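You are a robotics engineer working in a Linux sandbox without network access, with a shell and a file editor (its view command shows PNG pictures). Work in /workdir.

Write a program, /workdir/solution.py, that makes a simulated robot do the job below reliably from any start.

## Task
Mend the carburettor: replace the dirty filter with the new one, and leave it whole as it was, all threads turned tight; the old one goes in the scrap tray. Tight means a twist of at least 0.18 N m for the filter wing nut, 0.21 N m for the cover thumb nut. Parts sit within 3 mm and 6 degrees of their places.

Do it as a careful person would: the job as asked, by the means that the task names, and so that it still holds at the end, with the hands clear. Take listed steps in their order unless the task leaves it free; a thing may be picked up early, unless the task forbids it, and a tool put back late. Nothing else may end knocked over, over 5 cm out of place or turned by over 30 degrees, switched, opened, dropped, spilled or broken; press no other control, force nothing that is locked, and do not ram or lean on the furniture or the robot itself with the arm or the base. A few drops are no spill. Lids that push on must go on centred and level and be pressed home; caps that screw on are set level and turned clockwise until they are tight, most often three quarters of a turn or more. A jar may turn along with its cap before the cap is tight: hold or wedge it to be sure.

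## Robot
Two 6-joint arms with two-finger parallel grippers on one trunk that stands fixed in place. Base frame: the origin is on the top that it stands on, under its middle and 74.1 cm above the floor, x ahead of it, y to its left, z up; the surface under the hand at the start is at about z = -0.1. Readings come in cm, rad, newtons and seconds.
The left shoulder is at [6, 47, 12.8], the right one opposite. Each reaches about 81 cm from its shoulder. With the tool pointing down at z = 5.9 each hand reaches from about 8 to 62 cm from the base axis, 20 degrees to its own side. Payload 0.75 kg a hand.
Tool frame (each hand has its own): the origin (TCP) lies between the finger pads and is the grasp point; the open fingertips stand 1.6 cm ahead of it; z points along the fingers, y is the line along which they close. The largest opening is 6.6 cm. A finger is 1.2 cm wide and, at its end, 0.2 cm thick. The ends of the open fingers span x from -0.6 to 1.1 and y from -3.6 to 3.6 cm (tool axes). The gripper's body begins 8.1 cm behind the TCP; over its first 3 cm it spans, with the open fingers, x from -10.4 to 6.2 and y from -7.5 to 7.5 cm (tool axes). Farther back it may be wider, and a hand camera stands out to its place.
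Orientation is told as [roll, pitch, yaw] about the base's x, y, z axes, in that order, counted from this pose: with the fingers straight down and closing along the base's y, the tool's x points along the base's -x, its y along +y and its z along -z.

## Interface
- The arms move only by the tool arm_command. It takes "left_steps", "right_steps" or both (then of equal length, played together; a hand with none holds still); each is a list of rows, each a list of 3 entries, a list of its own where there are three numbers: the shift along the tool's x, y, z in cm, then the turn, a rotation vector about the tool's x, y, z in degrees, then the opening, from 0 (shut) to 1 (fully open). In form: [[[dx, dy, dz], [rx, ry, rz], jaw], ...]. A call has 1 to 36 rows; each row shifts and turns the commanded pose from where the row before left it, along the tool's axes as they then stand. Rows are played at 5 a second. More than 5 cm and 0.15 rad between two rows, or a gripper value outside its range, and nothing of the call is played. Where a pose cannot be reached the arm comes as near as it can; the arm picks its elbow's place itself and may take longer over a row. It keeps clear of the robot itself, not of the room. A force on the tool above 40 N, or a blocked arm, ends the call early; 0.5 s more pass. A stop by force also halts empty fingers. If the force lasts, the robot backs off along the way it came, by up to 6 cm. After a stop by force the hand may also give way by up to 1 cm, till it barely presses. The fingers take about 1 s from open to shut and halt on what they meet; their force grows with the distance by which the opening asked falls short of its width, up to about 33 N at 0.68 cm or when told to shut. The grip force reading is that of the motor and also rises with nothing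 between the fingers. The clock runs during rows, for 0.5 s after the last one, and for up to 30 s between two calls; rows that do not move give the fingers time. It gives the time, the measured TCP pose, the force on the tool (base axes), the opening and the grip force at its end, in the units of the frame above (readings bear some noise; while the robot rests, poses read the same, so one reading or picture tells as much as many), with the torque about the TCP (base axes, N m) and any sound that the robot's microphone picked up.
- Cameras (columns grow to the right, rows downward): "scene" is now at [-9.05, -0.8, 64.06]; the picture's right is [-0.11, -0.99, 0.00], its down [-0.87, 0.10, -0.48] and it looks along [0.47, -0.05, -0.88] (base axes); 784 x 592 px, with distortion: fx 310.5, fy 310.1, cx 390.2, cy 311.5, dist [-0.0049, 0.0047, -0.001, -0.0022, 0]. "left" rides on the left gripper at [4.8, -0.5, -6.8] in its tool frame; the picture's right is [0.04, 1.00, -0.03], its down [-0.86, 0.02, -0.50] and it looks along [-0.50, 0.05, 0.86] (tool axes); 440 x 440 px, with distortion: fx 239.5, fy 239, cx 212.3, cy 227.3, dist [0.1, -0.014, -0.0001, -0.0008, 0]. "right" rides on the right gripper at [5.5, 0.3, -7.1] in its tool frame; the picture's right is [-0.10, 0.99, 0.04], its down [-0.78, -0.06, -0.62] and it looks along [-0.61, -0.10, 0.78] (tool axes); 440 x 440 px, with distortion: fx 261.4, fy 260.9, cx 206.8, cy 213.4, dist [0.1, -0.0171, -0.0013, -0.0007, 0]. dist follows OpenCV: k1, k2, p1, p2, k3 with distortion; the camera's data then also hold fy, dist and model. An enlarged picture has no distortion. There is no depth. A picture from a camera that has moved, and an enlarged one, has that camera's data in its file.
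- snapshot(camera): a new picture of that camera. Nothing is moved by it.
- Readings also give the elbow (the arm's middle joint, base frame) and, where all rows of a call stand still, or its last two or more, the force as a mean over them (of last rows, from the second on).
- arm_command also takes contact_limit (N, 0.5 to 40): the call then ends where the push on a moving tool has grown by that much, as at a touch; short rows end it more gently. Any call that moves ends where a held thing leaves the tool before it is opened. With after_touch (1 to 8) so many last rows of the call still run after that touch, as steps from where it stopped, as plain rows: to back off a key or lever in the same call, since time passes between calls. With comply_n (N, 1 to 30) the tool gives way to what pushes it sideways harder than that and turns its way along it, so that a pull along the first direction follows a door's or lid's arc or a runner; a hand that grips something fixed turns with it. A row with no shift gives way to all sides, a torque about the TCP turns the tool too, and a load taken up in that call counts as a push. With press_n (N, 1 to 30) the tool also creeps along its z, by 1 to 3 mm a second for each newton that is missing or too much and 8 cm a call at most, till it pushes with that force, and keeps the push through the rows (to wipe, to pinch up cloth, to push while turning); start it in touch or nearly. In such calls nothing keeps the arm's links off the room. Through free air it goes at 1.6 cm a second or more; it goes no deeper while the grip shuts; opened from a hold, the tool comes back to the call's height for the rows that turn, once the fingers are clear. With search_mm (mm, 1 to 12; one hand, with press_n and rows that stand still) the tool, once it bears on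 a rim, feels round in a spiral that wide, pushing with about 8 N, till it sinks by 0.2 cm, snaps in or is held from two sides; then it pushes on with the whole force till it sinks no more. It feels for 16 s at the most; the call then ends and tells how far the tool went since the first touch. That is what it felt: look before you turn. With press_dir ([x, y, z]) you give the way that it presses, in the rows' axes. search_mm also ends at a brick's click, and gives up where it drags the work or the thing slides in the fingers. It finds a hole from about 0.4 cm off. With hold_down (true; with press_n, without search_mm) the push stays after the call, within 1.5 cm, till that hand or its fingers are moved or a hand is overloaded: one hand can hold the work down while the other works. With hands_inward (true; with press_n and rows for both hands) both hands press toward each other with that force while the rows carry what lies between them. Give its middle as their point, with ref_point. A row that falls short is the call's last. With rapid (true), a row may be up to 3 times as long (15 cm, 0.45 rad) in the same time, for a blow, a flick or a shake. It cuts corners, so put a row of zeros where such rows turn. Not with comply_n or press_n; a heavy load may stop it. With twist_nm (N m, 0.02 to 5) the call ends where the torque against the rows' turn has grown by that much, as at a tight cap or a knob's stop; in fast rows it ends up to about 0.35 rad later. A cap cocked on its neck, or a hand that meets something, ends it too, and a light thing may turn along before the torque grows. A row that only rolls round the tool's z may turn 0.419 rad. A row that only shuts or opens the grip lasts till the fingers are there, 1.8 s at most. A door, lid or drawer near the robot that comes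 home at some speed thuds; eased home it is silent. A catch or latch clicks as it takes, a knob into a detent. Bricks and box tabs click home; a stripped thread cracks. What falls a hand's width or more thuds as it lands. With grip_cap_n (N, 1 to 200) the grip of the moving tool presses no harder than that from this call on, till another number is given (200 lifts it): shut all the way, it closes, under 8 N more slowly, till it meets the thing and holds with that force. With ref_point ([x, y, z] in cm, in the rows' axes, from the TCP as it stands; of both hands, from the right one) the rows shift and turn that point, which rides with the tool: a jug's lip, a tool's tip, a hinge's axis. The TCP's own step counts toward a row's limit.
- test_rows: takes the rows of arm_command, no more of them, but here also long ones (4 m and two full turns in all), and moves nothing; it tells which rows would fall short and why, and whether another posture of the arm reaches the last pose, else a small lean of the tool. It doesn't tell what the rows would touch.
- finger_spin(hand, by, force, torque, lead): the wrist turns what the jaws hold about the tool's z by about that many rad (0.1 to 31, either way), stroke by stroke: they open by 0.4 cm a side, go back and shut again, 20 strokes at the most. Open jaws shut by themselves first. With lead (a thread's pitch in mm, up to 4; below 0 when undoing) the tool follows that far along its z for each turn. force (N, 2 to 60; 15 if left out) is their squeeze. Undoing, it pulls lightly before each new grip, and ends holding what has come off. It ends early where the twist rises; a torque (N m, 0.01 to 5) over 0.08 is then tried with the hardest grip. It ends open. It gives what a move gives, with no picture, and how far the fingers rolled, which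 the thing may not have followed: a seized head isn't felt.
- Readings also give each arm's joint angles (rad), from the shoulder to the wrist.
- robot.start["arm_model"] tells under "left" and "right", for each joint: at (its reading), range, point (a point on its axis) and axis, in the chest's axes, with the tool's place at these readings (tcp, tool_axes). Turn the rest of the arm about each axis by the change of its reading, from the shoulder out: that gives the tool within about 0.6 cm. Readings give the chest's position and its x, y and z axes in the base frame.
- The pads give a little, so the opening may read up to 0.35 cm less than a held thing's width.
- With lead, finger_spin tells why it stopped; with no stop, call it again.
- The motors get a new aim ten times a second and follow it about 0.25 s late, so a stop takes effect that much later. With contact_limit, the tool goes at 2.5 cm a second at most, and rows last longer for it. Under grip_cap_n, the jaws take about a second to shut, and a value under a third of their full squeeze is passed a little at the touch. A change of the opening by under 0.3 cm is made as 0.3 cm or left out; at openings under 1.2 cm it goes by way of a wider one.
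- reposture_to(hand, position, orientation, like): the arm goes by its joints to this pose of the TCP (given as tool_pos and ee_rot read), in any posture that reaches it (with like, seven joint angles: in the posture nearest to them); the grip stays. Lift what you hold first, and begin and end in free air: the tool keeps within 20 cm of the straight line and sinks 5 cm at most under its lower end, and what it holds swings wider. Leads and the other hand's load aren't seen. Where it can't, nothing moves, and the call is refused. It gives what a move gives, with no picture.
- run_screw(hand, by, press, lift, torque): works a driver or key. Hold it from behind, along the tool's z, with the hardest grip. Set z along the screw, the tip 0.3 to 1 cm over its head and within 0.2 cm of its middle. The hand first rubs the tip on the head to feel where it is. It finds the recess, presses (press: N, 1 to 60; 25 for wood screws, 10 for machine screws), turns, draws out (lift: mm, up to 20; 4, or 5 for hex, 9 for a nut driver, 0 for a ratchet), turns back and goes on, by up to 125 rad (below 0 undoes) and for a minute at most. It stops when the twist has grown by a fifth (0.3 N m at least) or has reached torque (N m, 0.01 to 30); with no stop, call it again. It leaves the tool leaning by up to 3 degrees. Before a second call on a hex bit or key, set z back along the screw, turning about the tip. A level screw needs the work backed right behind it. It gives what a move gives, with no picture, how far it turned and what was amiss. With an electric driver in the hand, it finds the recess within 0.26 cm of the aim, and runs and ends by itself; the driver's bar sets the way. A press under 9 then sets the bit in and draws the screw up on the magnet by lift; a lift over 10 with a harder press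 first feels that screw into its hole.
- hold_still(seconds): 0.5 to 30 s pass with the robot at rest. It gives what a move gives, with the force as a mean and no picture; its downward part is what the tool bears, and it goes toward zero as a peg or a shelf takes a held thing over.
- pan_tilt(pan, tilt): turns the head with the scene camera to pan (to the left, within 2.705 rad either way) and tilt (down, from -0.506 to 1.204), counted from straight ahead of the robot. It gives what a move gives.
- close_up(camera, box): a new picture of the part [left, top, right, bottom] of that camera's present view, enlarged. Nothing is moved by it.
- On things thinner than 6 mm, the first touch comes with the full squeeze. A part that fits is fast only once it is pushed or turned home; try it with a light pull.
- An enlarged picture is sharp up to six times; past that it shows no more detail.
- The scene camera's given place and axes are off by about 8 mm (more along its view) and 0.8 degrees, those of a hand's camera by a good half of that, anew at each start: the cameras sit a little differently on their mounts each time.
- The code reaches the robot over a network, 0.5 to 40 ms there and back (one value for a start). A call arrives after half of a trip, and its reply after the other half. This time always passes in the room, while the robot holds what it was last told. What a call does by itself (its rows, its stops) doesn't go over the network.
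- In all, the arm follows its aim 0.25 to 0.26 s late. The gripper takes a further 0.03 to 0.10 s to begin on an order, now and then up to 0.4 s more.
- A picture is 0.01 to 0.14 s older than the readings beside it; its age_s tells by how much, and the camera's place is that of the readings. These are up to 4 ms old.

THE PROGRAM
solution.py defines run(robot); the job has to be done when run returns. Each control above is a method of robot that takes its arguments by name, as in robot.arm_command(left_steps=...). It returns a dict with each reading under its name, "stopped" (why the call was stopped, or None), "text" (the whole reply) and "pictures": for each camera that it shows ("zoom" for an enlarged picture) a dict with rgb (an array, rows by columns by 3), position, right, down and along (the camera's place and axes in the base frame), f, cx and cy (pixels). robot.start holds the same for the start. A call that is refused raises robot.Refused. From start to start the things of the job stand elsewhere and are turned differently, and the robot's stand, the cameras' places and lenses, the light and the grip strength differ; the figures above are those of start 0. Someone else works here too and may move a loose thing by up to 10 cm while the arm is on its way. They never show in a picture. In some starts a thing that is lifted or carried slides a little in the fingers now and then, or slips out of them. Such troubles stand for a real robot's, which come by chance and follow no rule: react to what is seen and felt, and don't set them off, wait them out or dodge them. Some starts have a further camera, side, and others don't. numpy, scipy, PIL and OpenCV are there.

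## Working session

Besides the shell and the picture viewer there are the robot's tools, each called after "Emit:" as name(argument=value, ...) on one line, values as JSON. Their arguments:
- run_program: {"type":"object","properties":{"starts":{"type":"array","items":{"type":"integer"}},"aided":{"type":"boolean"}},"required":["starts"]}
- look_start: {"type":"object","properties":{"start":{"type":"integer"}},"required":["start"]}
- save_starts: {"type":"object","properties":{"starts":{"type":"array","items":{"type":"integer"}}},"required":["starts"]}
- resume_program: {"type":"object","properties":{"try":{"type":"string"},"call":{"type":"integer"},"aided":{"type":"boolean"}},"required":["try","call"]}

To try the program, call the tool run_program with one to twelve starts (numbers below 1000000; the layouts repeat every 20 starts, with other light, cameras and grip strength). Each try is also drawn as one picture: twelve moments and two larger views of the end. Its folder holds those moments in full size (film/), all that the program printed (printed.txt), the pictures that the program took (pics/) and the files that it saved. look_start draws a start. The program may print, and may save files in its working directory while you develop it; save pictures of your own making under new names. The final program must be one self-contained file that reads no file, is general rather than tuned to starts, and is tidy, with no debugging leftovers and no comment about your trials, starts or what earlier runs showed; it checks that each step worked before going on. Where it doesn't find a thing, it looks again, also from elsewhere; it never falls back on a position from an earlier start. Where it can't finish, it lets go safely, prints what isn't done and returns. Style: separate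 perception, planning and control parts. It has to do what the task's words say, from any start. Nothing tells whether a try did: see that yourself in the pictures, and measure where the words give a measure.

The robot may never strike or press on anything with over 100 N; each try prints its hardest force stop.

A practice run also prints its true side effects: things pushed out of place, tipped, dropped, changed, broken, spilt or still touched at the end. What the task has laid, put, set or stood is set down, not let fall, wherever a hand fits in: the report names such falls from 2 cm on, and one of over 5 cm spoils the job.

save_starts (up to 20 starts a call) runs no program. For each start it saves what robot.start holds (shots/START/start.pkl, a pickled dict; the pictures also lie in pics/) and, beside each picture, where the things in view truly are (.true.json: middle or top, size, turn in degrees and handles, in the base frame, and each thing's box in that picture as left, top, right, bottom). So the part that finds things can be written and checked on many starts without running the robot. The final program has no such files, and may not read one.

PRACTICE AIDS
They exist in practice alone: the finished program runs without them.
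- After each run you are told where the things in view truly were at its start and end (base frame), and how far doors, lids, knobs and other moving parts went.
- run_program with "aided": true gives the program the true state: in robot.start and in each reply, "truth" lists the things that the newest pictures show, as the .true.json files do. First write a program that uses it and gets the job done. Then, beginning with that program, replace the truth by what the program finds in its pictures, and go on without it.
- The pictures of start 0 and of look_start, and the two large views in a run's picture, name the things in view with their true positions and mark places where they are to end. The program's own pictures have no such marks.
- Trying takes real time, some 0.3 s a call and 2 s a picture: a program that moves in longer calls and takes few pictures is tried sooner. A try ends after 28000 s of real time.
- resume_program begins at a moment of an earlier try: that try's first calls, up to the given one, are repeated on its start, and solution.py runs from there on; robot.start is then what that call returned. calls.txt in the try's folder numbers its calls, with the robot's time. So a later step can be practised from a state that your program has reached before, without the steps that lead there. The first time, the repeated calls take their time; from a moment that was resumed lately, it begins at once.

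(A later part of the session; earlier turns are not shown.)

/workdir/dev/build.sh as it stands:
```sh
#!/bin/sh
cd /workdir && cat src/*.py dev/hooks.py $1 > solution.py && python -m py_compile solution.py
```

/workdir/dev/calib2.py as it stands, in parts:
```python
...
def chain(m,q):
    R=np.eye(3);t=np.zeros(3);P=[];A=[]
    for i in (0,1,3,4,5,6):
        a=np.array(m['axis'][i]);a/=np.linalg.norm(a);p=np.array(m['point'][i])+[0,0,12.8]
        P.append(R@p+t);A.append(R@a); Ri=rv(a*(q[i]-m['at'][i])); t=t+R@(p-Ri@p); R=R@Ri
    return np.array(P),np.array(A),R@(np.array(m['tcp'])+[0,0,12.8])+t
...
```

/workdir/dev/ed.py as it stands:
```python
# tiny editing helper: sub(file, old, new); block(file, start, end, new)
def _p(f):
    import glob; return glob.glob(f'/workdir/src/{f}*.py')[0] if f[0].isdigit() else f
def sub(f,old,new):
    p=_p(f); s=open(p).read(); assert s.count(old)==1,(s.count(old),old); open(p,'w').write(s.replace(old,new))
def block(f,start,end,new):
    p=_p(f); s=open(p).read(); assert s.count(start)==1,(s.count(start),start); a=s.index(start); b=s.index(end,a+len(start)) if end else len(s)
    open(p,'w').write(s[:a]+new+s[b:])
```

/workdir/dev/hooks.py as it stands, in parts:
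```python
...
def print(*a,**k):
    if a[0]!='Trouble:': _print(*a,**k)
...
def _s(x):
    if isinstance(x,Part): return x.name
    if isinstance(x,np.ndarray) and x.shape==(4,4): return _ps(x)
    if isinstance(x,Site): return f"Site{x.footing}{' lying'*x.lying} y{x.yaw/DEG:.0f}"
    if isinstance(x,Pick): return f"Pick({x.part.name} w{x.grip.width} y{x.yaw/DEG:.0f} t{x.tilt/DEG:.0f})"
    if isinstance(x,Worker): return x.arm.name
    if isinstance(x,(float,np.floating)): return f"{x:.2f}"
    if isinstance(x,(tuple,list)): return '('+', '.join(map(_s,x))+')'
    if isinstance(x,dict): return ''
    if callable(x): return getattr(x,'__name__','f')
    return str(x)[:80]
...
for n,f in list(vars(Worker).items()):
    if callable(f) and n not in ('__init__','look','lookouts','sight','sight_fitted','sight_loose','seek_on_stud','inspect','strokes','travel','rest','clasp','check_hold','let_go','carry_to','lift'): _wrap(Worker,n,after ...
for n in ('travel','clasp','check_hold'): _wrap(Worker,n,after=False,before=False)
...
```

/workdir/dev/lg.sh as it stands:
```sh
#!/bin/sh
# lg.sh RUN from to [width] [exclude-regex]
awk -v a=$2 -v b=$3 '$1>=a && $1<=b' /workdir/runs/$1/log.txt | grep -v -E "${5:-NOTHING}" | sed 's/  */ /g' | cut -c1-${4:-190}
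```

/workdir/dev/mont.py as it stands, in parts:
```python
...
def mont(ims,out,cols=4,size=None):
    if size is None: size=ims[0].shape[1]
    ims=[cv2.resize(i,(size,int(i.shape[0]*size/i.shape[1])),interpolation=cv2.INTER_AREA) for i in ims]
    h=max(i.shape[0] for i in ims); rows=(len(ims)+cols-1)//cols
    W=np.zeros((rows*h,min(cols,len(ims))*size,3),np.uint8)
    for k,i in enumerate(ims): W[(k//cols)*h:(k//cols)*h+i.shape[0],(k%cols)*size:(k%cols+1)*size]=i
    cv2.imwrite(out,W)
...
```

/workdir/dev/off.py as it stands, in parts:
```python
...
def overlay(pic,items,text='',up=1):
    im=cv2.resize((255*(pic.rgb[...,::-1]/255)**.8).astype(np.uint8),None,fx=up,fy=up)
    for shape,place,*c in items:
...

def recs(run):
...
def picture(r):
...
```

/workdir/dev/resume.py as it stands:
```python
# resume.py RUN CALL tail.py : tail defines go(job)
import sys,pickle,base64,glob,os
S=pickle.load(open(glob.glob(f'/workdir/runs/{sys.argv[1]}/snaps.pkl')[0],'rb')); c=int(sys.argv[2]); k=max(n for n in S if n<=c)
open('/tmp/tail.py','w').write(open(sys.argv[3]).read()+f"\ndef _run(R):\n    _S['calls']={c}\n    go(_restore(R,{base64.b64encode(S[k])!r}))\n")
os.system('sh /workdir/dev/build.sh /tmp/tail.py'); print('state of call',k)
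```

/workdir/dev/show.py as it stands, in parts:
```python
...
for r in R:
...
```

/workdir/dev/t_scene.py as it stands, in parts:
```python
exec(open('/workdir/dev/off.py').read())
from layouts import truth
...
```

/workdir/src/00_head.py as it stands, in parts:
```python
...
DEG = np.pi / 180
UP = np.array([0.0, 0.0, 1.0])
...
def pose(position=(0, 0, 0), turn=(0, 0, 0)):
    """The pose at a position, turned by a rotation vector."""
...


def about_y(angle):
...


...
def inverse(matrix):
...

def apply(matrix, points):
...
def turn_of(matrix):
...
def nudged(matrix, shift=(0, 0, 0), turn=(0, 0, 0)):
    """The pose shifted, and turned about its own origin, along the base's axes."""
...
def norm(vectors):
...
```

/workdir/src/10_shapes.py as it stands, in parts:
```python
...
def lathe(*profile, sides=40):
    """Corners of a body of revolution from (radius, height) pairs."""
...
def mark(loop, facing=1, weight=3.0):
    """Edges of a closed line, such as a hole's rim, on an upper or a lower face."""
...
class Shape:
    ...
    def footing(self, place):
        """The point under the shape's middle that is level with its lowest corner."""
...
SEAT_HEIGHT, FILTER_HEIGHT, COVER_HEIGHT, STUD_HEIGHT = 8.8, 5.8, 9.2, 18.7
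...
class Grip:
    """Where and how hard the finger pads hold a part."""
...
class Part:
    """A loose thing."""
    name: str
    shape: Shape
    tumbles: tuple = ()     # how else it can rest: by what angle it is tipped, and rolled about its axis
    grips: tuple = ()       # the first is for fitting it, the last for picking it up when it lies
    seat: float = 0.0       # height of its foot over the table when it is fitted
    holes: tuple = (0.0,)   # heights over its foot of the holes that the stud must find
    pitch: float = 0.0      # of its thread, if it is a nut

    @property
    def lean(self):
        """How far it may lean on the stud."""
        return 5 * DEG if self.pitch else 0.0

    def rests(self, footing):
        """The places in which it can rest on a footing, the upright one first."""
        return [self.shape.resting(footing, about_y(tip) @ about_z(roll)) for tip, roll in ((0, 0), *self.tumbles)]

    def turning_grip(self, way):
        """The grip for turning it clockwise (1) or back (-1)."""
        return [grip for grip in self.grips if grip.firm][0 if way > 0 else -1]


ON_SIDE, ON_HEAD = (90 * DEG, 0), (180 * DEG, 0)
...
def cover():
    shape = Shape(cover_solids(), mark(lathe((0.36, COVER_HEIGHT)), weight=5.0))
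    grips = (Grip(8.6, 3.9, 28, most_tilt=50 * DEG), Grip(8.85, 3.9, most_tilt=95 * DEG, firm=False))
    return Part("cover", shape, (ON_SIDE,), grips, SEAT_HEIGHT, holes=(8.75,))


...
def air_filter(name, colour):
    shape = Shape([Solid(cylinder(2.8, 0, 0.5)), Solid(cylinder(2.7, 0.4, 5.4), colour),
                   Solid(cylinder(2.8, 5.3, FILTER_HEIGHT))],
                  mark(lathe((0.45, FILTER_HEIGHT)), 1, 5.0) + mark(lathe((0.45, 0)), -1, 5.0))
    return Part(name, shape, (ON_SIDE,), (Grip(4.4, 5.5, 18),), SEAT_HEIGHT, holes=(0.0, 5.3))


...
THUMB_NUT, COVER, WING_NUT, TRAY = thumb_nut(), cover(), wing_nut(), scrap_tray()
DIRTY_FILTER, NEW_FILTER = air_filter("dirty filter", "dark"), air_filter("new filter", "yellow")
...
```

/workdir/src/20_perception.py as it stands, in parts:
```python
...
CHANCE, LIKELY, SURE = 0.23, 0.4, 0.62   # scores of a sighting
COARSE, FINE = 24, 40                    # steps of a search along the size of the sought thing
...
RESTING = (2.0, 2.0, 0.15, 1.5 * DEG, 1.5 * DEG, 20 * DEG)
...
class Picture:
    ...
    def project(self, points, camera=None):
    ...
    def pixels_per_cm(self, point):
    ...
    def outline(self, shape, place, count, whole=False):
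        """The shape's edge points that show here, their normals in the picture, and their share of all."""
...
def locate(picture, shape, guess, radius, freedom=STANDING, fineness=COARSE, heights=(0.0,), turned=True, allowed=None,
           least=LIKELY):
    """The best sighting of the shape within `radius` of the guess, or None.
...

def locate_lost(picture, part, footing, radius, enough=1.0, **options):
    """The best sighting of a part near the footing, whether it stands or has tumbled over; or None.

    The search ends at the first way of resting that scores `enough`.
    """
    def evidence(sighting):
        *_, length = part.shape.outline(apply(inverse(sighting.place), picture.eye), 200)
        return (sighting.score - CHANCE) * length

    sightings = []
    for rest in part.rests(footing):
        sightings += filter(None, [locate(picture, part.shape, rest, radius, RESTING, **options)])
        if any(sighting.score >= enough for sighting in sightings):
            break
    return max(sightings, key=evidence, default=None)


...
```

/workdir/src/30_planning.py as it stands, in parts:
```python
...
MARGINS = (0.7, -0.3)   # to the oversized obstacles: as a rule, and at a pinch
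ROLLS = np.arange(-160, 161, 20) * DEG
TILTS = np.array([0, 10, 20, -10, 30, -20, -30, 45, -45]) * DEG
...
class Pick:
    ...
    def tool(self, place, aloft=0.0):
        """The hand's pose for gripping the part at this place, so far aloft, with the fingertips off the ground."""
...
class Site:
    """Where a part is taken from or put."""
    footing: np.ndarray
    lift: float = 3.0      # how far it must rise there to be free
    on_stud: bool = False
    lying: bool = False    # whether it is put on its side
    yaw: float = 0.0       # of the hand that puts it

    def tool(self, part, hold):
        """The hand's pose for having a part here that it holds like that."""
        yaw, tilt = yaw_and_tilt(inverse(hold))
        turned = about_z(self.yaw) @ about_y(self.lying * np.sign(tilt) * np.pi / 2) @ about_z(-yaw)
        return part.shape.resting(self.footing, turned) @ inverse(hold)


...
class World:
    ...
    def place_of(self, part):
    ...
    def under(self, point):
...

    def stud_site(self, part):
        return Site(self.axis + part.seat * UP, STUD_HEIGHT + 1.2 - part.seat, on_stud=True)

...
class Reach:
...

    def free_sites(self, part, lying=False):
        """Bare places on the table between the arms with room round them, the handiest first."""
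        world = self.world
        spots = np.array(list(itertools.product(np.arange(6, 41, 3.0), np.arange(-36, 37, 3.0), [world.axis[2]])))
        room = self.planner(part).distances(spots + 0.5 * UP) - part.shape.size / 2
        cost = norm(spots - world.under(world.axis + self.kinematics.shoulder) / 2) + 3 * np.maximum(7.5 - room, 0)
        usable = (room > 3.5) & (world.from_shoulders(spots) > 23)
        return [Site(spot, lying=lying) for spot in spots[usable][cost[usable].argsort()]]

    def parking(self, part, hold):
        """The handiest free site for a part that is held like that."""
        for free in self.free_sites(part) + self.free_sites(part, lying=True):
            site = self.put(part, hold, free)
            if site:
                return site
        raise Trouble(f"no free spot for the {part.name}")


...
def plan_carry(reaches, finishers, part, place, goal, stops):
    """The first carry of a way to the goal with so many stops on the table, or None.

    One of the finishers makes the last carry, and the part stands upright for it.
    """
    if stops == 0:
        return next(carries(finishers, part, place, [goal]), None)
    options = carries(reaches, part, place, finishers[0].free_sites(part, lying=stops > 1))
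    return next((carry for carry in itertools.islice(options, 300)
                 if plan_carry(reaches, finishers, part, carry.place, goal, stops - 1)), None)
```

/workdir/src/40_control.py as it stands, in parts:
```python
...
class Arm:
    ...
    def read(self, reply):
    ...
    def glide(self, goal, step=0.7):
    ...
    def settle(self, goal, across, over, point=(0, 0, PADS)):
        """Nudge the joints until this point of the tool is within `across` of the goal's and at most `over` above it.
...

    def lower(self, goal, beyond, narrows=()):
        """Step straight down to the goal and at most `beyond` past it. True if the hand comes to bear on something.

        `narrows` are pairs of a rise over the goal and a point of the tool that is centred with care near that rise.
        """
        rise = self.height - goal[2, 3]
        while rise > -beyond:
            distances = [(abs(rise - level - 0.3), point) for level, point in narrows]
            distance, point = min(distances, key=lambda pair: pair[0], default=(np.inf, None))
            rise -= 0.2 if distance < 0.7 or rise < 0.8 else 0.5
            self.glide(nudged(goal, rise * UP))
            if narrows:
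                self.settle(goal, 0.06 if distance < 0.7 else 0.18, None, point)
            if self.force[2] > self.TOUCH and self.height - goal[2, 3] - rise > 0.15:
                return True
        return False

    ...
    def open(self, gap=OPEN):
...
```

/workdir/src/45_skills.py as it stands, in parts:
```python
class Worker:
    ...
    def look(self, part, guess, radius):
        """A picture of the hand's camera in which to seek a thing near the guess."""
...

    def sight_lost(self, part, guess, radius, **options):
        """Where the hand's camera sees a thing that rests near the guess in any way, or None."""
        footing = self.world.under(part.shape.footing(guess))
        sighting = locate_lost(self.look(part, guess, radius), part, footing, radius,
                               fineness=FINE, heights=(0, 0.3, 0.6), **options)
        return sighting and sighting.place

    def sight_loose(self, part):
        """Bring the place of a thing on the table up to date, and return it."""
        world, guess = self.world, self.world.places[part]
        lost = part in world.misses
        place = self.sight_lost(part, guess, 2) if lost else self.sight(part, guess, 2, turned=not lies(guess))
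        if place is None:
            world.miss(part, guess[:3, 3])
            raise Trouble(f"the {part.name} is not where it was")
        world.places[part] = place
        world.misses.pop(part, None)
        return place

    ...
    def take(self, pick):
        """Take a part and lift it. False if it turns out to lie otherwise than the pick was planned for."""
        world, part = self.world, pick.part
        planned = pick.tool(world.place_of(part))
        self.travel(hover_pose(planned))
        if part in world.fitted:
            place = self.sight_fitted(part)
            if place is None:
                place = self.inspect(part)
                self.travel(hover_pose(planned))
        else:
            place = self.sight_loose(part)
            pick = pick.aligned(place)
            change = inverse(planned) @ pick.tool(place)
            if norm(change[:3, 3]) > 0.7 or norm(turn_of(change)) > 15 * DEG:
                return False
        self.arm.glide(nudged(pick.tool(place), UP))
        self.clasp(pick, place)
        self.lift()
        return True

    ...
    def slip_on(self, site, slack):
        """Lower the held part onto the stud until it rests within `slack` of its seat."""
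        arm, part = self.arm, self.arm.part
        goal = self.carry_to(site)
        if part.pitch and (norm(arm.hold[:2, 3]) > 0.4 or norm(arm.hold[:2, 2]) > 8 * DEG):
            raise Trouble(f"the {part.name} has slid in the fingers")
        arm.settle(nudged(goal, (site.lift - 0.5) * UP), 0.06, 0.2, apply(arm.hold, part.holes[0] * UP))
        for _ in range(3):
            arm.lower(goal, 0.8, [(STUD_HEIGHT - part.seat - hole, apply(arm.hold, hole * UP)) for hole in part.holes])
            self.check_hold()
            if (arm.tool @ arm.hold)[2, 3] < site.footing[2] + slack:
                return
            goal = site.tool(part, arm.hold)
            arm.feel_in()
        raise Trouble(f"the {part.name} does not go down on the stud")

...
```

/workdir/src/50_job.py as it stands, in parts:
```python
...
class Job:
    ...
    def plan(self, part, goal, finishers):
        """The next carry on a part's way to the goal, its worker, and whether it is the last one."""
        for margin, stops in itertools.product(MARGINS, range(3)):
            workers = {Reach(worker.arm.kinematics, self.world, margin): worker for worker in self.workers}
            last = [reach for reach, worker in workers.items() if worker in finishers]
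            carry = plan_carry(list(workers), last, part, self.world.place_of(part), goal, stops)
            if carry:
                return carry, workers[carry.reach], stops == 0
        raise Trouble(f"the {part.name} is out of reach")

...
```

```bash
cd /workdir && sh dev/lg.sh 038_start140 505 535 210 'none\|TRAY\|FILTER\|COVER\|WING_NUT'; python dev/show.py 038_start140 3 420 $(seq 515 530)
```

```text
 505 904 SOUND heard: thud <T thumb [17.8, 27.3, 17.1] y99 t29>
 505 904 back_off <T thumb [23.0, 8.2, 0.8] y53 t178>
 510 912 locate[0.6s] #510 TRAY 0.96 d [-0.2 0.05 -0.01] [23.4 -23.5 -0.02] yaw 89 lean [0.83 -0.94] <T thumb [23.0, 8.2, 0.7] y53 t180>
 511 912 locate[0.2s] #511 NEW_FILTER 0.86 d [-0.02 -0.03 -0.] [17.44 1.13 0.] yaw 2 lean [0.42 0.12]
 512 912 locate[0.2s] #512 COVER 0.90 d [-0.39 -0.5 0.04] [5.62 20.5 0.04] yaw -32 lean [0.1 0.08]
 513 912 locate[2.2s] #513 WING_NUT 0.75 d [-0.81 -0.42 -0.01] [26.1 32.61 -0.01] yaw -56 lean [-0.01 -0.]
 514 912 locate[0.1s] #514 DIRTY_FILTER 0.81 d [-0.49 -0.22 0.01] [23.33 -23.51 0.46] yaw -13 lean [-0.01 0.01]
 515 912 locate[0.8s] #515 THUMB_NUT none
 515 912 locate[6.0s] #515 THUMB_NUT none
 515 912 locate[1.0s] #515 THUMB_NUT none
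 516 912 locate[0.7s] #516 THUMB_NUT none
 516 912 locate[4.6s] #516 THUMB_NUT none
 516 912 locate[0.8s] #516 THUMB_NUT none
 517 912 locate[0.8s] #517 THUMB_NUT 0.69 d [4.84 -2.35 0.01] [22.82 7.31 0.01] yaw -3 lean [0.56 0.17]
 517 912 fetch thumb nut Site[30.78 7.02 18.] y0 (left)
 517 912 take Pick(thumb nut w2.95 y-47 t20)
 519 941 sight_lost thumb nut [22.82 7.31 0.01] yaw -3 lean [0.56 0.17] 2
 520 941 locate[0.3s] #520 THUMB_NUT 0.60 d [0.08 0.48 0.28] [22.91 7.8 0.28] yaw 34 lean [0.47 -0.03]
 520 941 locate[2.6s] #520 THUMB_NUT 0.40 d [2.05 -0.53 0.31] [24.09 6.78 1.91] yaw 137 lean [-48.76 41.21]
 520 941 locate[0.4s] #520 THUMB_NUT 0.62 d [0.19 0.41 0.17] [23.02 7.72 1.77] yaw -152 lean [0.47 -0.78] v
 523 948 . settle (1) | l [-7.77 0.7 1.01] y-47 t 19.8 F [1.1 0.9 1.6] M -0.08 gap 6.60 <T new f [17.5, 1.9, 2.8] y48 t0>
 524 949 . shut (1) | l [-7.83 0.64 1.01] y-46 t 19.8 F [-0.2 0.9 1.5] M 0.02 gap 2.96 <T thumb [23.0, 8.0, 0.8] y56 t180>
 525 951 set_down Site[18. 27. 0.] y-119 <T thumb [23.0, 7.9, 3.8] y55 t180>
 525 951 !! travel Trouble no clear way for the arm
 525 951 back_off
 529 969 locate[0.6s] #529 TRAY 0.96 d [-0.2 0.05 -0.01] [23.4 -23.5 -0.02] yaw 89 lean [0.83 -0.94] <T thumb [29.5, 47.6, 29.8] y101 t161>
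 530 969 locate[0.2s] #530 NEW_FILTER 0.89 d [-0.04 -0.12 -0.] [17.42 1.04 -0.] yaw 2 lean [0.41 0.12]
 531 969 locate[0.2s] #531 COVER 0.90 d [-0.39 -0.5 0.04] [5.61 20.5 0.04] yaw -31 lean [0.11 0.09]
 532 969 locate[2.2s] #532 WING_NUT 0.74 d [-0.82 -0.42 -0.01] [26.09 32.6 -0.01] yaw -56 lean [-0.01 -0.]
 533 969 locate[0.1s] #533 DIRTY_FILTER 0.82 d [-0.5 -0.21 0.01] [23.32 -23.5 0.46] yaw -11 lean [-0. -0.02]
 533 969 fetch thumb nut Site[30.78 7.02 18.] y0 (left)
 533 969 park
 533 969 !! park Trouble no free spot for the thumb nut
 533 969 back_off
```

View /tmp/m.png

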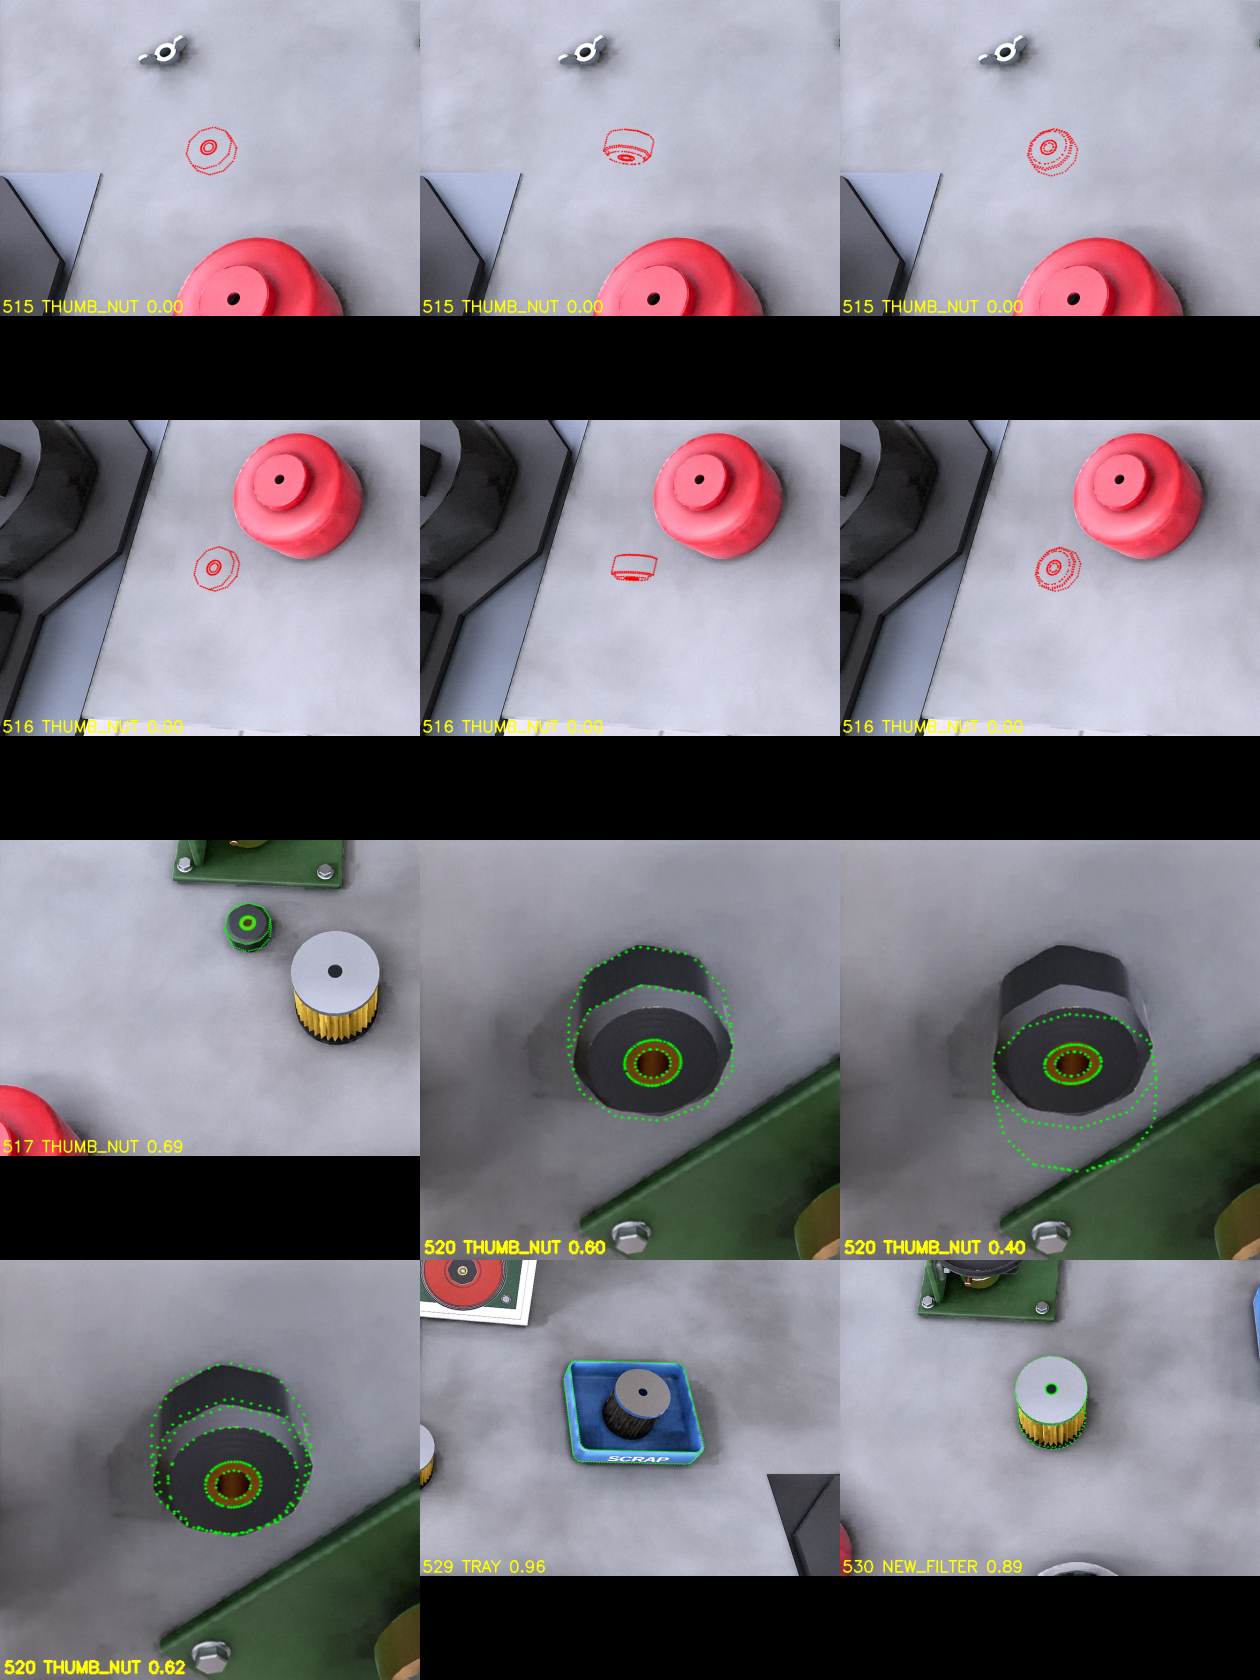

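```bash
cd /workdir && cat > /tmp/e.py <<'E'
exec(open('/workdir/dev/ed.py').read())
sub('45','''        planned = pick.tool(world.place_of(part))
''','''        expected = world.place_of(part)
        planned = pick.tool(expected)
''')
sub('45','''            if norm(change[:3, 3]) > 0.7 or norm(turn_of(change)) > 15 * DEG:
''','''            if norm(change[:3, 3]) > 0.7 or max(norm(turn_of(change)), norm(place[:, 2] - expected[:, 2])) > 15 * DEG:
''')
sub('30','''    lying: bool = False    # whether it is put on its side
''','''    tip: float = 0.0       # by what angle it is tipped when it is put
''')
sub('30','about_y(self.lying * np.sign(tilt) * np.pi / 2)','about_y(np.copysign(self.tip, tilt))')
sub('30','def free_sites(self, part, lying=False):','def free_sites(self, part, tip):')
sub('30','Site(spot, lying=lying)','Site(spot, tip=tip)')
sub('30','''        for free in self.free_sites(part) + self.free_sites(part, lying=True):
''','''        for free in itertools.chain.from_iterable(self.free_sites(part, tip) for tip in TIPS):
''')
sub('30','free_sites(part, lying=stops > 1))','free_sites(part, TIPS[stops - 1]))')
sub('30','''ROLLS = np''','''TIPS = np.array([0, 90, 180]) * DEG   # a tumbled part is righted by quarter turns
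ROLLS = np''')
sub('50','itertools.product(MARGINS, range(3))','itertools.product(MARGINS, range(len(TIPS) + 1))')
sub('dev/hooks.py',"{' lying'*x.lying}","{f' tip {x.tip/DEG:.0f}' if x.tip else ''}")
E
python /tmp/e.py; grep -n "lying" src/*.py dev/t_*.py | cut -c1-140; sed -n 1,60p dev/t_dist.py
```

```text
__name__='x'; exec(open('/workdir/dev/t_plan.py').read())
import collections
rng=np.random.default_rng(int(sys.argv[2])); mode=sys.argv[1]; C=collections.Counter(); t0=time.time()
while time.time()-t0<float(sys.argv[3]):
    i=rng.integers(20); j=make(i); w=j.world; S=j.steps()[4:]
    k=rng.integers(3 if mode=='move' else 4,8); part=[TRAY,NEW_FILTER,WING_NUT,COVER,THUMB_NUT][k-3]
    for n,s in S[:k]: s()
    f0=w.places[part][:3,3]; ri=0
    for _ in range(100):
        f=f0+rng.uniform(4,10)*heading(rng.uniform(0,7))
        if mode=='drop': f=f0+(w.axis-f0)*rng.random()+rng.uniform(0,8)*heading(rng.uniform(0,7))
        if j.fitter.reach.planner(part,PLATE).distances(f[None]+.5*UP)[0]>part.shape.size/2+1: break
    if mode=='drop': ri=rng.integers(len(part.rests(f)))
    w.places[part]=pose(f,rng.uniform(0,7)*UP*(part is not TRAY))@pose(-f)@(part.rests(f)[ri] if mode=='drop' else nudged(w.places[part],f-f0))
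    j.engage(None); LOG.clear(); t=time.process_time()
    try:
        for n,s in S[k:]: s()
        C[part.name,int(ri),'ok']+=1
    except Trouble as e:
        C[part.name,int(ri),'FAIL']+=1
        print(i,part.name,ri,f[:2],'axis',round(norm(f-w.axis),1),'easel',round(apply(inverse(w.leaflet),f)[0],1),*LOG[:6],e,f'{time.process_time()-t:.0f}s',flush=True)
print(sorted(C.items()))
```

```bash
cd /workdir && timeout 300 python dev/t_dist.py drop 3 150 2>&1 | tail -12 | cut -c1-330; (echo "SEED=3; TILT=(55,70); PARTS=[NEW_FILTER]*4"; cat dev/drops.py) > /tmp/t1.py; python dev/resume.py 033_start140 383 /tmp/t1.py
```

```text
1 cover 1 [15.87 16.62] axis 12.7 easel -24.6 the cover is out of reach 0s
12 cover 1 [15.37 16.62] axis 12.0 easel -12.8 the cover is out of reach 0s
[(('cover', 0, 'ok'), 9), (('cover', 1, 'FAIL'), 2), (('cover', 1, 'ok'), 10), (('new filter', 0, 'ok'), 16), (('new filter', 1, 'ok'), 15), (('thumb nut', 0, 'ok'), 4), (('thumb nut', 1, 'ok'), 4), (('thumb nut', 2, 'ok'), 11), (('wing nut', 0, 'ok'), 4), (('wing nut', 1, 'ok'), 7), (('wing nut', 2, 'ok'), 7), (('wing nut', 3, 
state of call 382
```

Emit:
resume_program(try="033_start140", call=383, aided=true)

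```text
start 140: the program ran to its end; ended at 1137 s after 239 calls; force stops 0; side effects: af new is still touched; picture: runs/039_start140/film.png
truly, at the start (base frame, cm): new filter middle [17.5, 2.0, 2.8], turned 49.0 degrees; filter cover middle [30.7, 7.7, 13.3], turned -93.0 degrees; cover thumb nut middle [30.7, 7.7, 18.8], turned 178.0 degrees; scrap tray top [23.3, -22.6, 0.3], turned -91.0 degrees; leaflet middle [47.5, 7.2, 13.2], turned -96.0 degrees; scrap tray middle [23.3, -22.6, 1.5], turned -91.0 degrees
truly, at the end (base frame, cm): new filter middle [17.8, 18.3, 5.9], turned 49.0 degrees; filter cover middle [5.7, 21.3, 4.5], turned -126.0 degrees; filter wing nut middle [26.3, 33.6, 0.8], turned -56.0 degrees; cover thumb nut middle [17.6, 27.5, 0.7], turned 129.0 degrees; dirty filter middle [23.4, -22.6, 3.2], turned -107.0 degrees; scrap tray top [23.4, -22.5, 0.3], turned -91.0 degrees; leaflet middle [47.5, 7.2, 13.2], turned -96.0 degrees; scrap tray middle [23.4, -22.5, 1.5], turned -91.0 degrees
new filter 393 ([17.5, 19.0, 2.7], -12.0, 90) seen ([17.4, 18.2], 90) OK 43 end tilt 180 []
new filter 438 ([18.2, 19.4, 2.7], -33.0, 90) seen ([18.1, 18.5], 90) OK 68 end tilt 0 []
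new filter 508 ([18.4, 19.1, 2.7], -26.0, 90) seen ([18.4, 18.2], 90) OK 46 end tilt 0 []
new filter 556 ([17.7, 19.4, 2.7], -174.0, 90) seen ([17.6, 18.6], 90) OK 66 end tilt 180 []
peak 16 cpu 80 []
```

```bash
cd /workdir && cat > /tmp/s.py <<'E'
exec(open('/workdir/dev/off.py').read())
R=recs('039_start140'); best={}
for r in R:
    if r['shape']=='NEW_FILTER' and r['score'] and r['score']>best.get(r['zoom'],dict(score=0))['score']: best[r['zoom']]=r
ims=[]
for z,r in best.items():
    p=picture(r); im=overlay(p,[]); m=apply(r['place'],NEW_FILTER.shape.middle); u=(p.project(m)).astype(int)+400; h=int(5.5*p.pixels_per_cm(m))
    if r['arm'] and r['arm']['held']: continue
    im=cv2.resize(cv2.copyMakeBorder(im,400,400,400,400,0)[u[1]-h:u[1]+h,u[0]-h:u[0]+h],(240,240)); cv2.putText(im,f"{z} {'H' if r['arm'] else 'S'} {r['score']:.2f}",(3,15),0,.5,(0,255,255),1); ims.append(im)
mont(ims,'/tmp/m.png',6,240)
E
python /tmp/s.py; grep "take \|set_down" runs/039_start140/log.txt | cut -c1-130
```

```text
 384  612  take Pick(new filter w5.5 y-76 t0) <T new f [17.5, 2.0, 2.8] y49 t0> <T cover [5.7, 21.3, 4.5] y-126 t0> <T wing [26.3,
 404  650  take Pick(new filter w5.5 y-102 t45)
 407  679  take Pick(new filter w5.5 y77 t45)
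 414  701  set_down Site[18. 18. 0.] y32 <T new f [17.5, 18.9, 5.5] y-13 t91>
 427  718  take Pick(new filter w5.5 y-168 t0)
 449  760  take Pick(new filter w5.5 y-122 t45)
 452  788  take Pick(new filter w5.5 y56 t20)
 459  810  set_down Site[18. 18. 0.] tip 90 y-128 <T new f [18.2, 19.2, 5.7] y-34 t90>
 473  835  take Pick(new filter w5.5 y-128 t45) <T new f [17.7, 18.6, 2.7] y143 t90>
 481  845  set_down Site[18. 18. 0.] y32 <T new f [17.7, 18.6, 5.6] y142 t90>
 496  867  take Pick(new filter w5.5 y-168 t0) <T new f [17.8, 18.4, 2.8] y-37 t0>
 519  911  take Pick(new filter w5.5 y-117 t45)
 530  950  set_down Site[18. 18. 0.] y32 <T new f [18.5, 19.1, 5.8] y-28 t90>
 545  972  take Pick(new filter w5.5 y-168 t0) <T new f [17.8, 18.4, 2.8] y172 t0>
 566 1013  take Pick(new filter w5.5 y95 t30)
 575 1054  set_down Site[18. 18. 0.] tip 90 y80 <T new f [18.0, 19.6, 5.6] y-173 t90>
 592 1082  take Pick(new filter w5.5 y80 t45) <T new f [18.1, 18.9, 2.7] y168 t90>
 599 1097  set_down Site[18. 18. 0.] y32 <T new f [18.1, 18.7, 5.6] y167 t91>
 612 1113  take Pick(new filter w5.5 y-168 t0)
```

View /tmp/m.png

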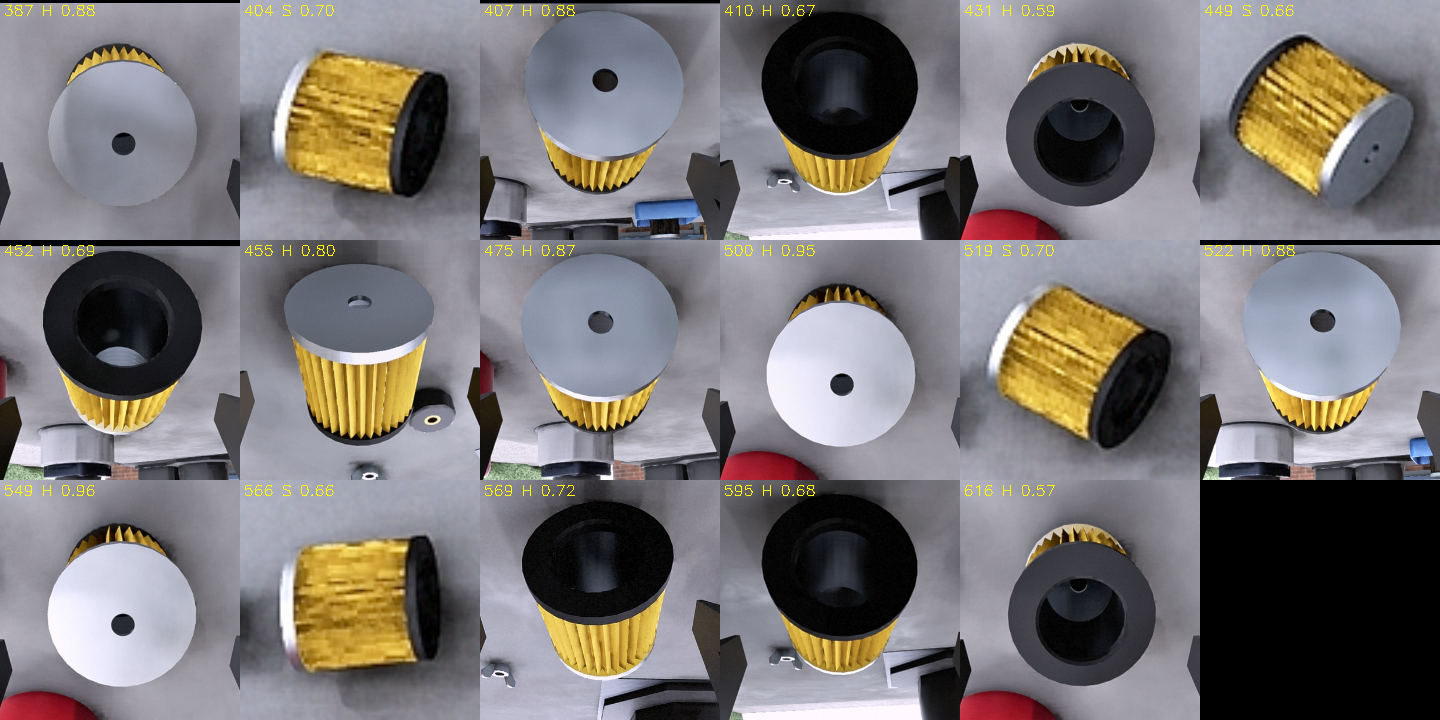

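```bash
cd /workdir && cat > /tmp/e.py <<'E'
exec(open('/workdir/dev/ed.py').read())
sub('10','''mark(lathe((0.45, 0)), -1, 5.0))
    return Part(name, shape, (ON_SIDE,), (Grip(4.4, 5.5, 18),), SEAT_HEIGHT, holes=(0.0, 5.3))''','''mark(lathe((1.75, 0)), -1, 0.5))
    return Part(name, shape, (ON_SIDE, ON_HEAD), (Grip(4.4, 5.5, 18),), SEAT_HEIGHT, hole=5.3)''')
sub('10','holes=(8.75,))','hole=8.75)')
sub('10','''    holes: tuple = (0.0,)   # heights over its foot of the holes that the stud must find
''','''    hole: float = 0.0       # height over its foot of the hole that the stud must find
''')
block('40','    def lower(self','            if self.force[2] > self.TOUCH and','''    def lower(self, goal, beyond, hole=None, entry=np.inf):
        """Step straight down to the goal and at most `beyond` past it. True if the hand comes to bear on something.

        `hole` is a point of the tool that is kept centred, with most care where the hand is `entry` over the goal.
        """
        rise = self.height - goal[2, 3]
        while rise > -beyond:
            entering = abs(rise - entry - 0.3) < 0.7
            rise -= 0.2 if entering or rise < 0.8 else 0.5
            self.glide(nudged(goal, rise * UP))
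            if hole is not None:
                self.settle(goal, 0.06 if entering else 0.18, None, hole)
''')
sub('45','apply(arm.hold, part.holes[0] * UP))','apply(arm.hold, part.hole * UP))')
sub('45','''arm.lower(goal, 0.8, [(STUD_HEIGHT - part.seat - hole, apply(arm.hold, hole * UP)) for hole in part.holes])''','''arm.lower(goal, 0.8, apply(arm.hold, part.hole * UP), STUD_HEIGHT - part.seat - part.hole)''')
E
python /tmp/e.py; cat > /tmp/s.py <<'E'
exec(open('/workdir/dev/off.py').read())
R=recs('039_start140'); best={}; S=NEW_FILTER.shape
for r in R:
    if r['shape']=='NEW_FILTER' and r['score'] and r['score']>best.get(r['zoom'],dict(score=0))['score']: best[r['zoom']]=r
for z,r in best.items():
    if r['arm'] and r['arm']['held']: continue
    p=picture(r); o=[]
    for pl in (r['place'],r['place']@pose(5.8*UP,(0,np.pi,0))):
        s=locate(p,S,pl,1,RESTING,FINE,turned=False,least=.1); L=S.outline(apply(inverse(s.place),p.eye),200)[2]*norm(p.eye-apply(pl,S.middle))
        o.append(('top' if (p.eye-apply(pl,S.middle))@pl[:3,2]>0 else 'bot',round(float(s.score),2),round(float((s.score-CHANCE)*L),1)))
    s=locate_lost(p,NEW_FILTER,S.footing(r['place']),2,fineness=FINE,heights=(0,.3,.6))
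    print(z,sorted(o),'top' if (p.eye-apply(s.place,S.middle))@s.place[:3,2]>0 else 'bot',round(s.place[2,2],1))
E
python /tmp/s.py
```

```text
387 [('bot', 0.74, 22.3), ('top', 0.9, 37.4)] top 1.0
404 [('bot', 0.76, 24.3), ('top', 0.67, 23.6)] bot -0.0
407 [('bot', 0.71, 23.3), ('top', 0.88, 39.1)] top 0.0
410 [('bot', 0.8, 28.5), ('top', 0.67, 26.4)] bot 0.0
431 [('bot', 0.82, 27.3), ('top', 0.6, 21.3)] bot -1.0
449 [('bot', 0.71, 22.7), ('top', 0.67, 23.3)] bot -0.0
452 [('bot', 0.86, 30.3), ('top', 0.69, 27.8)] bot 0.0
455 [('bot', 0.73, 24.6), ('top', 0.8, 33.3)] top 0.0
475 [('bot', 0.74, 25.8), ('top', 0.87, 37.2)] top -0.0
500 [('bot', 0.8, 25.0), ('top', 0.95, 38.8)] top 1.0
519 [('bot', 0.74, 23.7), ('top', 0.68, 23.8)] bot -0.0
522 [('bot', 0.73, 24.1), ('top', 0.88, 38.3)] top 0.0
549 [('bot', 0.77, 24.1), ('top', 0.93, 39.8)] top 1.0
566 [('bot', 0.74, 22.8), ('top', 0.65, 21.3)] bot -0.0
569 [('bot', 0.83, 29.9), ('top', 0.72, 28.8)] bot -0.0
595 [('bot', 0.83, 29.3), ('top', 0.68, 26.4)] bot 0.0
616 [('bot', 0.84, 26.9), ('top', 0.59, 19.8)] bot -1.0
```

```bash
cd /workdir && cat > /tmp/e.py <<'E'
exec(open('/workdir/dev/ed.py').read())
block('45','    def sight_lost(self','        if place is None:\n            world.miss','''    def sight_resting(self, part, guess, radius, **options):
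        """Where the hand's camera sees a thing that rests near the guess in any way, or None."""
        footing = self.world.under(part.shape.footing(guess))
        sighting = locate_resting(self.look(part, guess, radius), part, footing, radius,
                                  fineness=FINE, heights=self.world.ground_levels(footing), **options)
        return sighting and sighting.place

    def sight_loose(self, part):
        """Bring the place of a thing on the table up to date, and return it."""
        world, guess = self.world, self.world.places[part]
        place = self.sight_resting(part, guess, 2)
''')
sub('20','def locate_lost(','def locate_resting(')
sub('50','locate_lost(','locate_resting(')
sub('50','sight_lost(','sight_resting(')
sub('30','''    def stud_site(self, part):''','''    def ground_levels(self, point):
        """How high over the table a thing may rest at this point: in the tray or on the carburettor's plate."""
        raised = [self.axis] + ([self.places[TRAY][:3, 3]] if TRAY in self.places else [])
        return (0.0, 0.35, 0.7) if norm(point - raised).min() < 7 else (0.0,)

    def stud_site(self, part):''')
sub('dev/t_scene.py','locate_lost','locate_resting')
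sub('dev/hooks.py',"'sight_fitted',","'sight_fitted','sight_resting',")
E
python /tmp/e.py; (echo "SEED=2; TILT=(25,50); PARTS=[THUMB_NUT]*5+[WING_NUT]*5"; cat dev/drops.py) > /tmp/t1.py; python dev/resume.py 033_start140 383 /tmp/t1.py
```

```text
state of call 382
```

Emit:
resume_program(try="033_start140", call=383, aided=true)

```text
start 140: the program ran to its end; ended at 2129 s after 687 calls; force stops 0; side effects: af nut is still touched; picture: runs/040_start140/film.png
truly, at the start (base frame, cm): new filter middle [17.5, 2.0, 2.8], turned 49.0 degrees; filter cover middle [30.7, 7.7, 13.3], turned -93.0 degrees; cover thumb nut middle [30.7, 7.7, 18.8], turned 178.0 degrees; scrap tray top [23.3, -22.6, 0.3], turned -91.0 degrees; leaflet middle [47.5, 7.2, 13.2], turned -96.0 degrees; scrap tray middle [23.3, -22.6, 1.5], turned -91.0 degrees
truly, at the end (base frame, cm): new filter middle [17.5, 2.0, 2.8], turned 49.0 degrees; filter cover middle [5.7, 21.3, 4.5], turned -126.0 degrees; filter wing nut middle [27.8, 22.4, 3.8], turned 178.0 degrees; cover thumb nut middle [17.6, 27.4, 0.7], turned -96.0 degrees; dirty filter middle [23.4, -22.6, 3.2], turned -107.0 degrees; scrap tray top [23.4, -22.5, 0.3], turned -91.0 degrees; leaflet middle [47.5, 7.2, 13.2], turned -96.0 degrees; scrap tray middle [23.4, -22.5, 1.5], turned -91.0 degrees
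thumb nut 394 ([19.6, 15.8, 0.7], 21.0, 0) seen ([19.4, 14.9], 0) OK 18 end tilt 0 []
thumb nut 414 ([22.6, 16.7, 1.4], -132.0, 90) seen ([22.5, 15.8], 90) OK 77 end tilt 1 []
thumb nut 494 ([11.8, 13.4, 0.7], -100.0, 0) seen ([11.7, 12.5], 0) OK 23 end tilt 0 []
thumb nut 520 ([37.4, 18.5, 0.7], 70.0, 180) seen ([37.1, 17.6], 179) OK 74 end tilt 0 []
thumb nut 596 ([47.9, 34.7, 1.1], -90.0, 172) seen ([47.7, 34.0], 180) OK 103 end tilt 0 []
wing nut 726 ([32.5, 39.9, 0.6], -168.0, 127) seen ([32.2, 38.8], 126) OK 81 end tilt 0 ['777:the fingers missed the wing nut']
wing nut 809 ([37.1, 21.4, 0.8], -170.0, 0) seen ([36.9, 20.4], 0) OK 56 end tilt 0 []
wing nut 867 ([35.9, 51.7, 0.6], 107.0, 127) seen ([35.6, 50.4], 127) OK 153 end tilt 0 ['925:the fingers missed the wing nut', '958:the wing nut slipped from the fingers', '996:the wing nut slipped from the fingers']
wing nut 1022 ([30.6, 44.4, 0.8], -75.0, 0) seen ([30.3, 43.3], 0) OK 23 end tilt 0 []
wing nut 1048 ([27.7, 22.4, 0.8], 178.0, 0) seen ([27.5, 21.5], 0) OK 22 end tilt 0 []
peak 26 cpu 456 []
```

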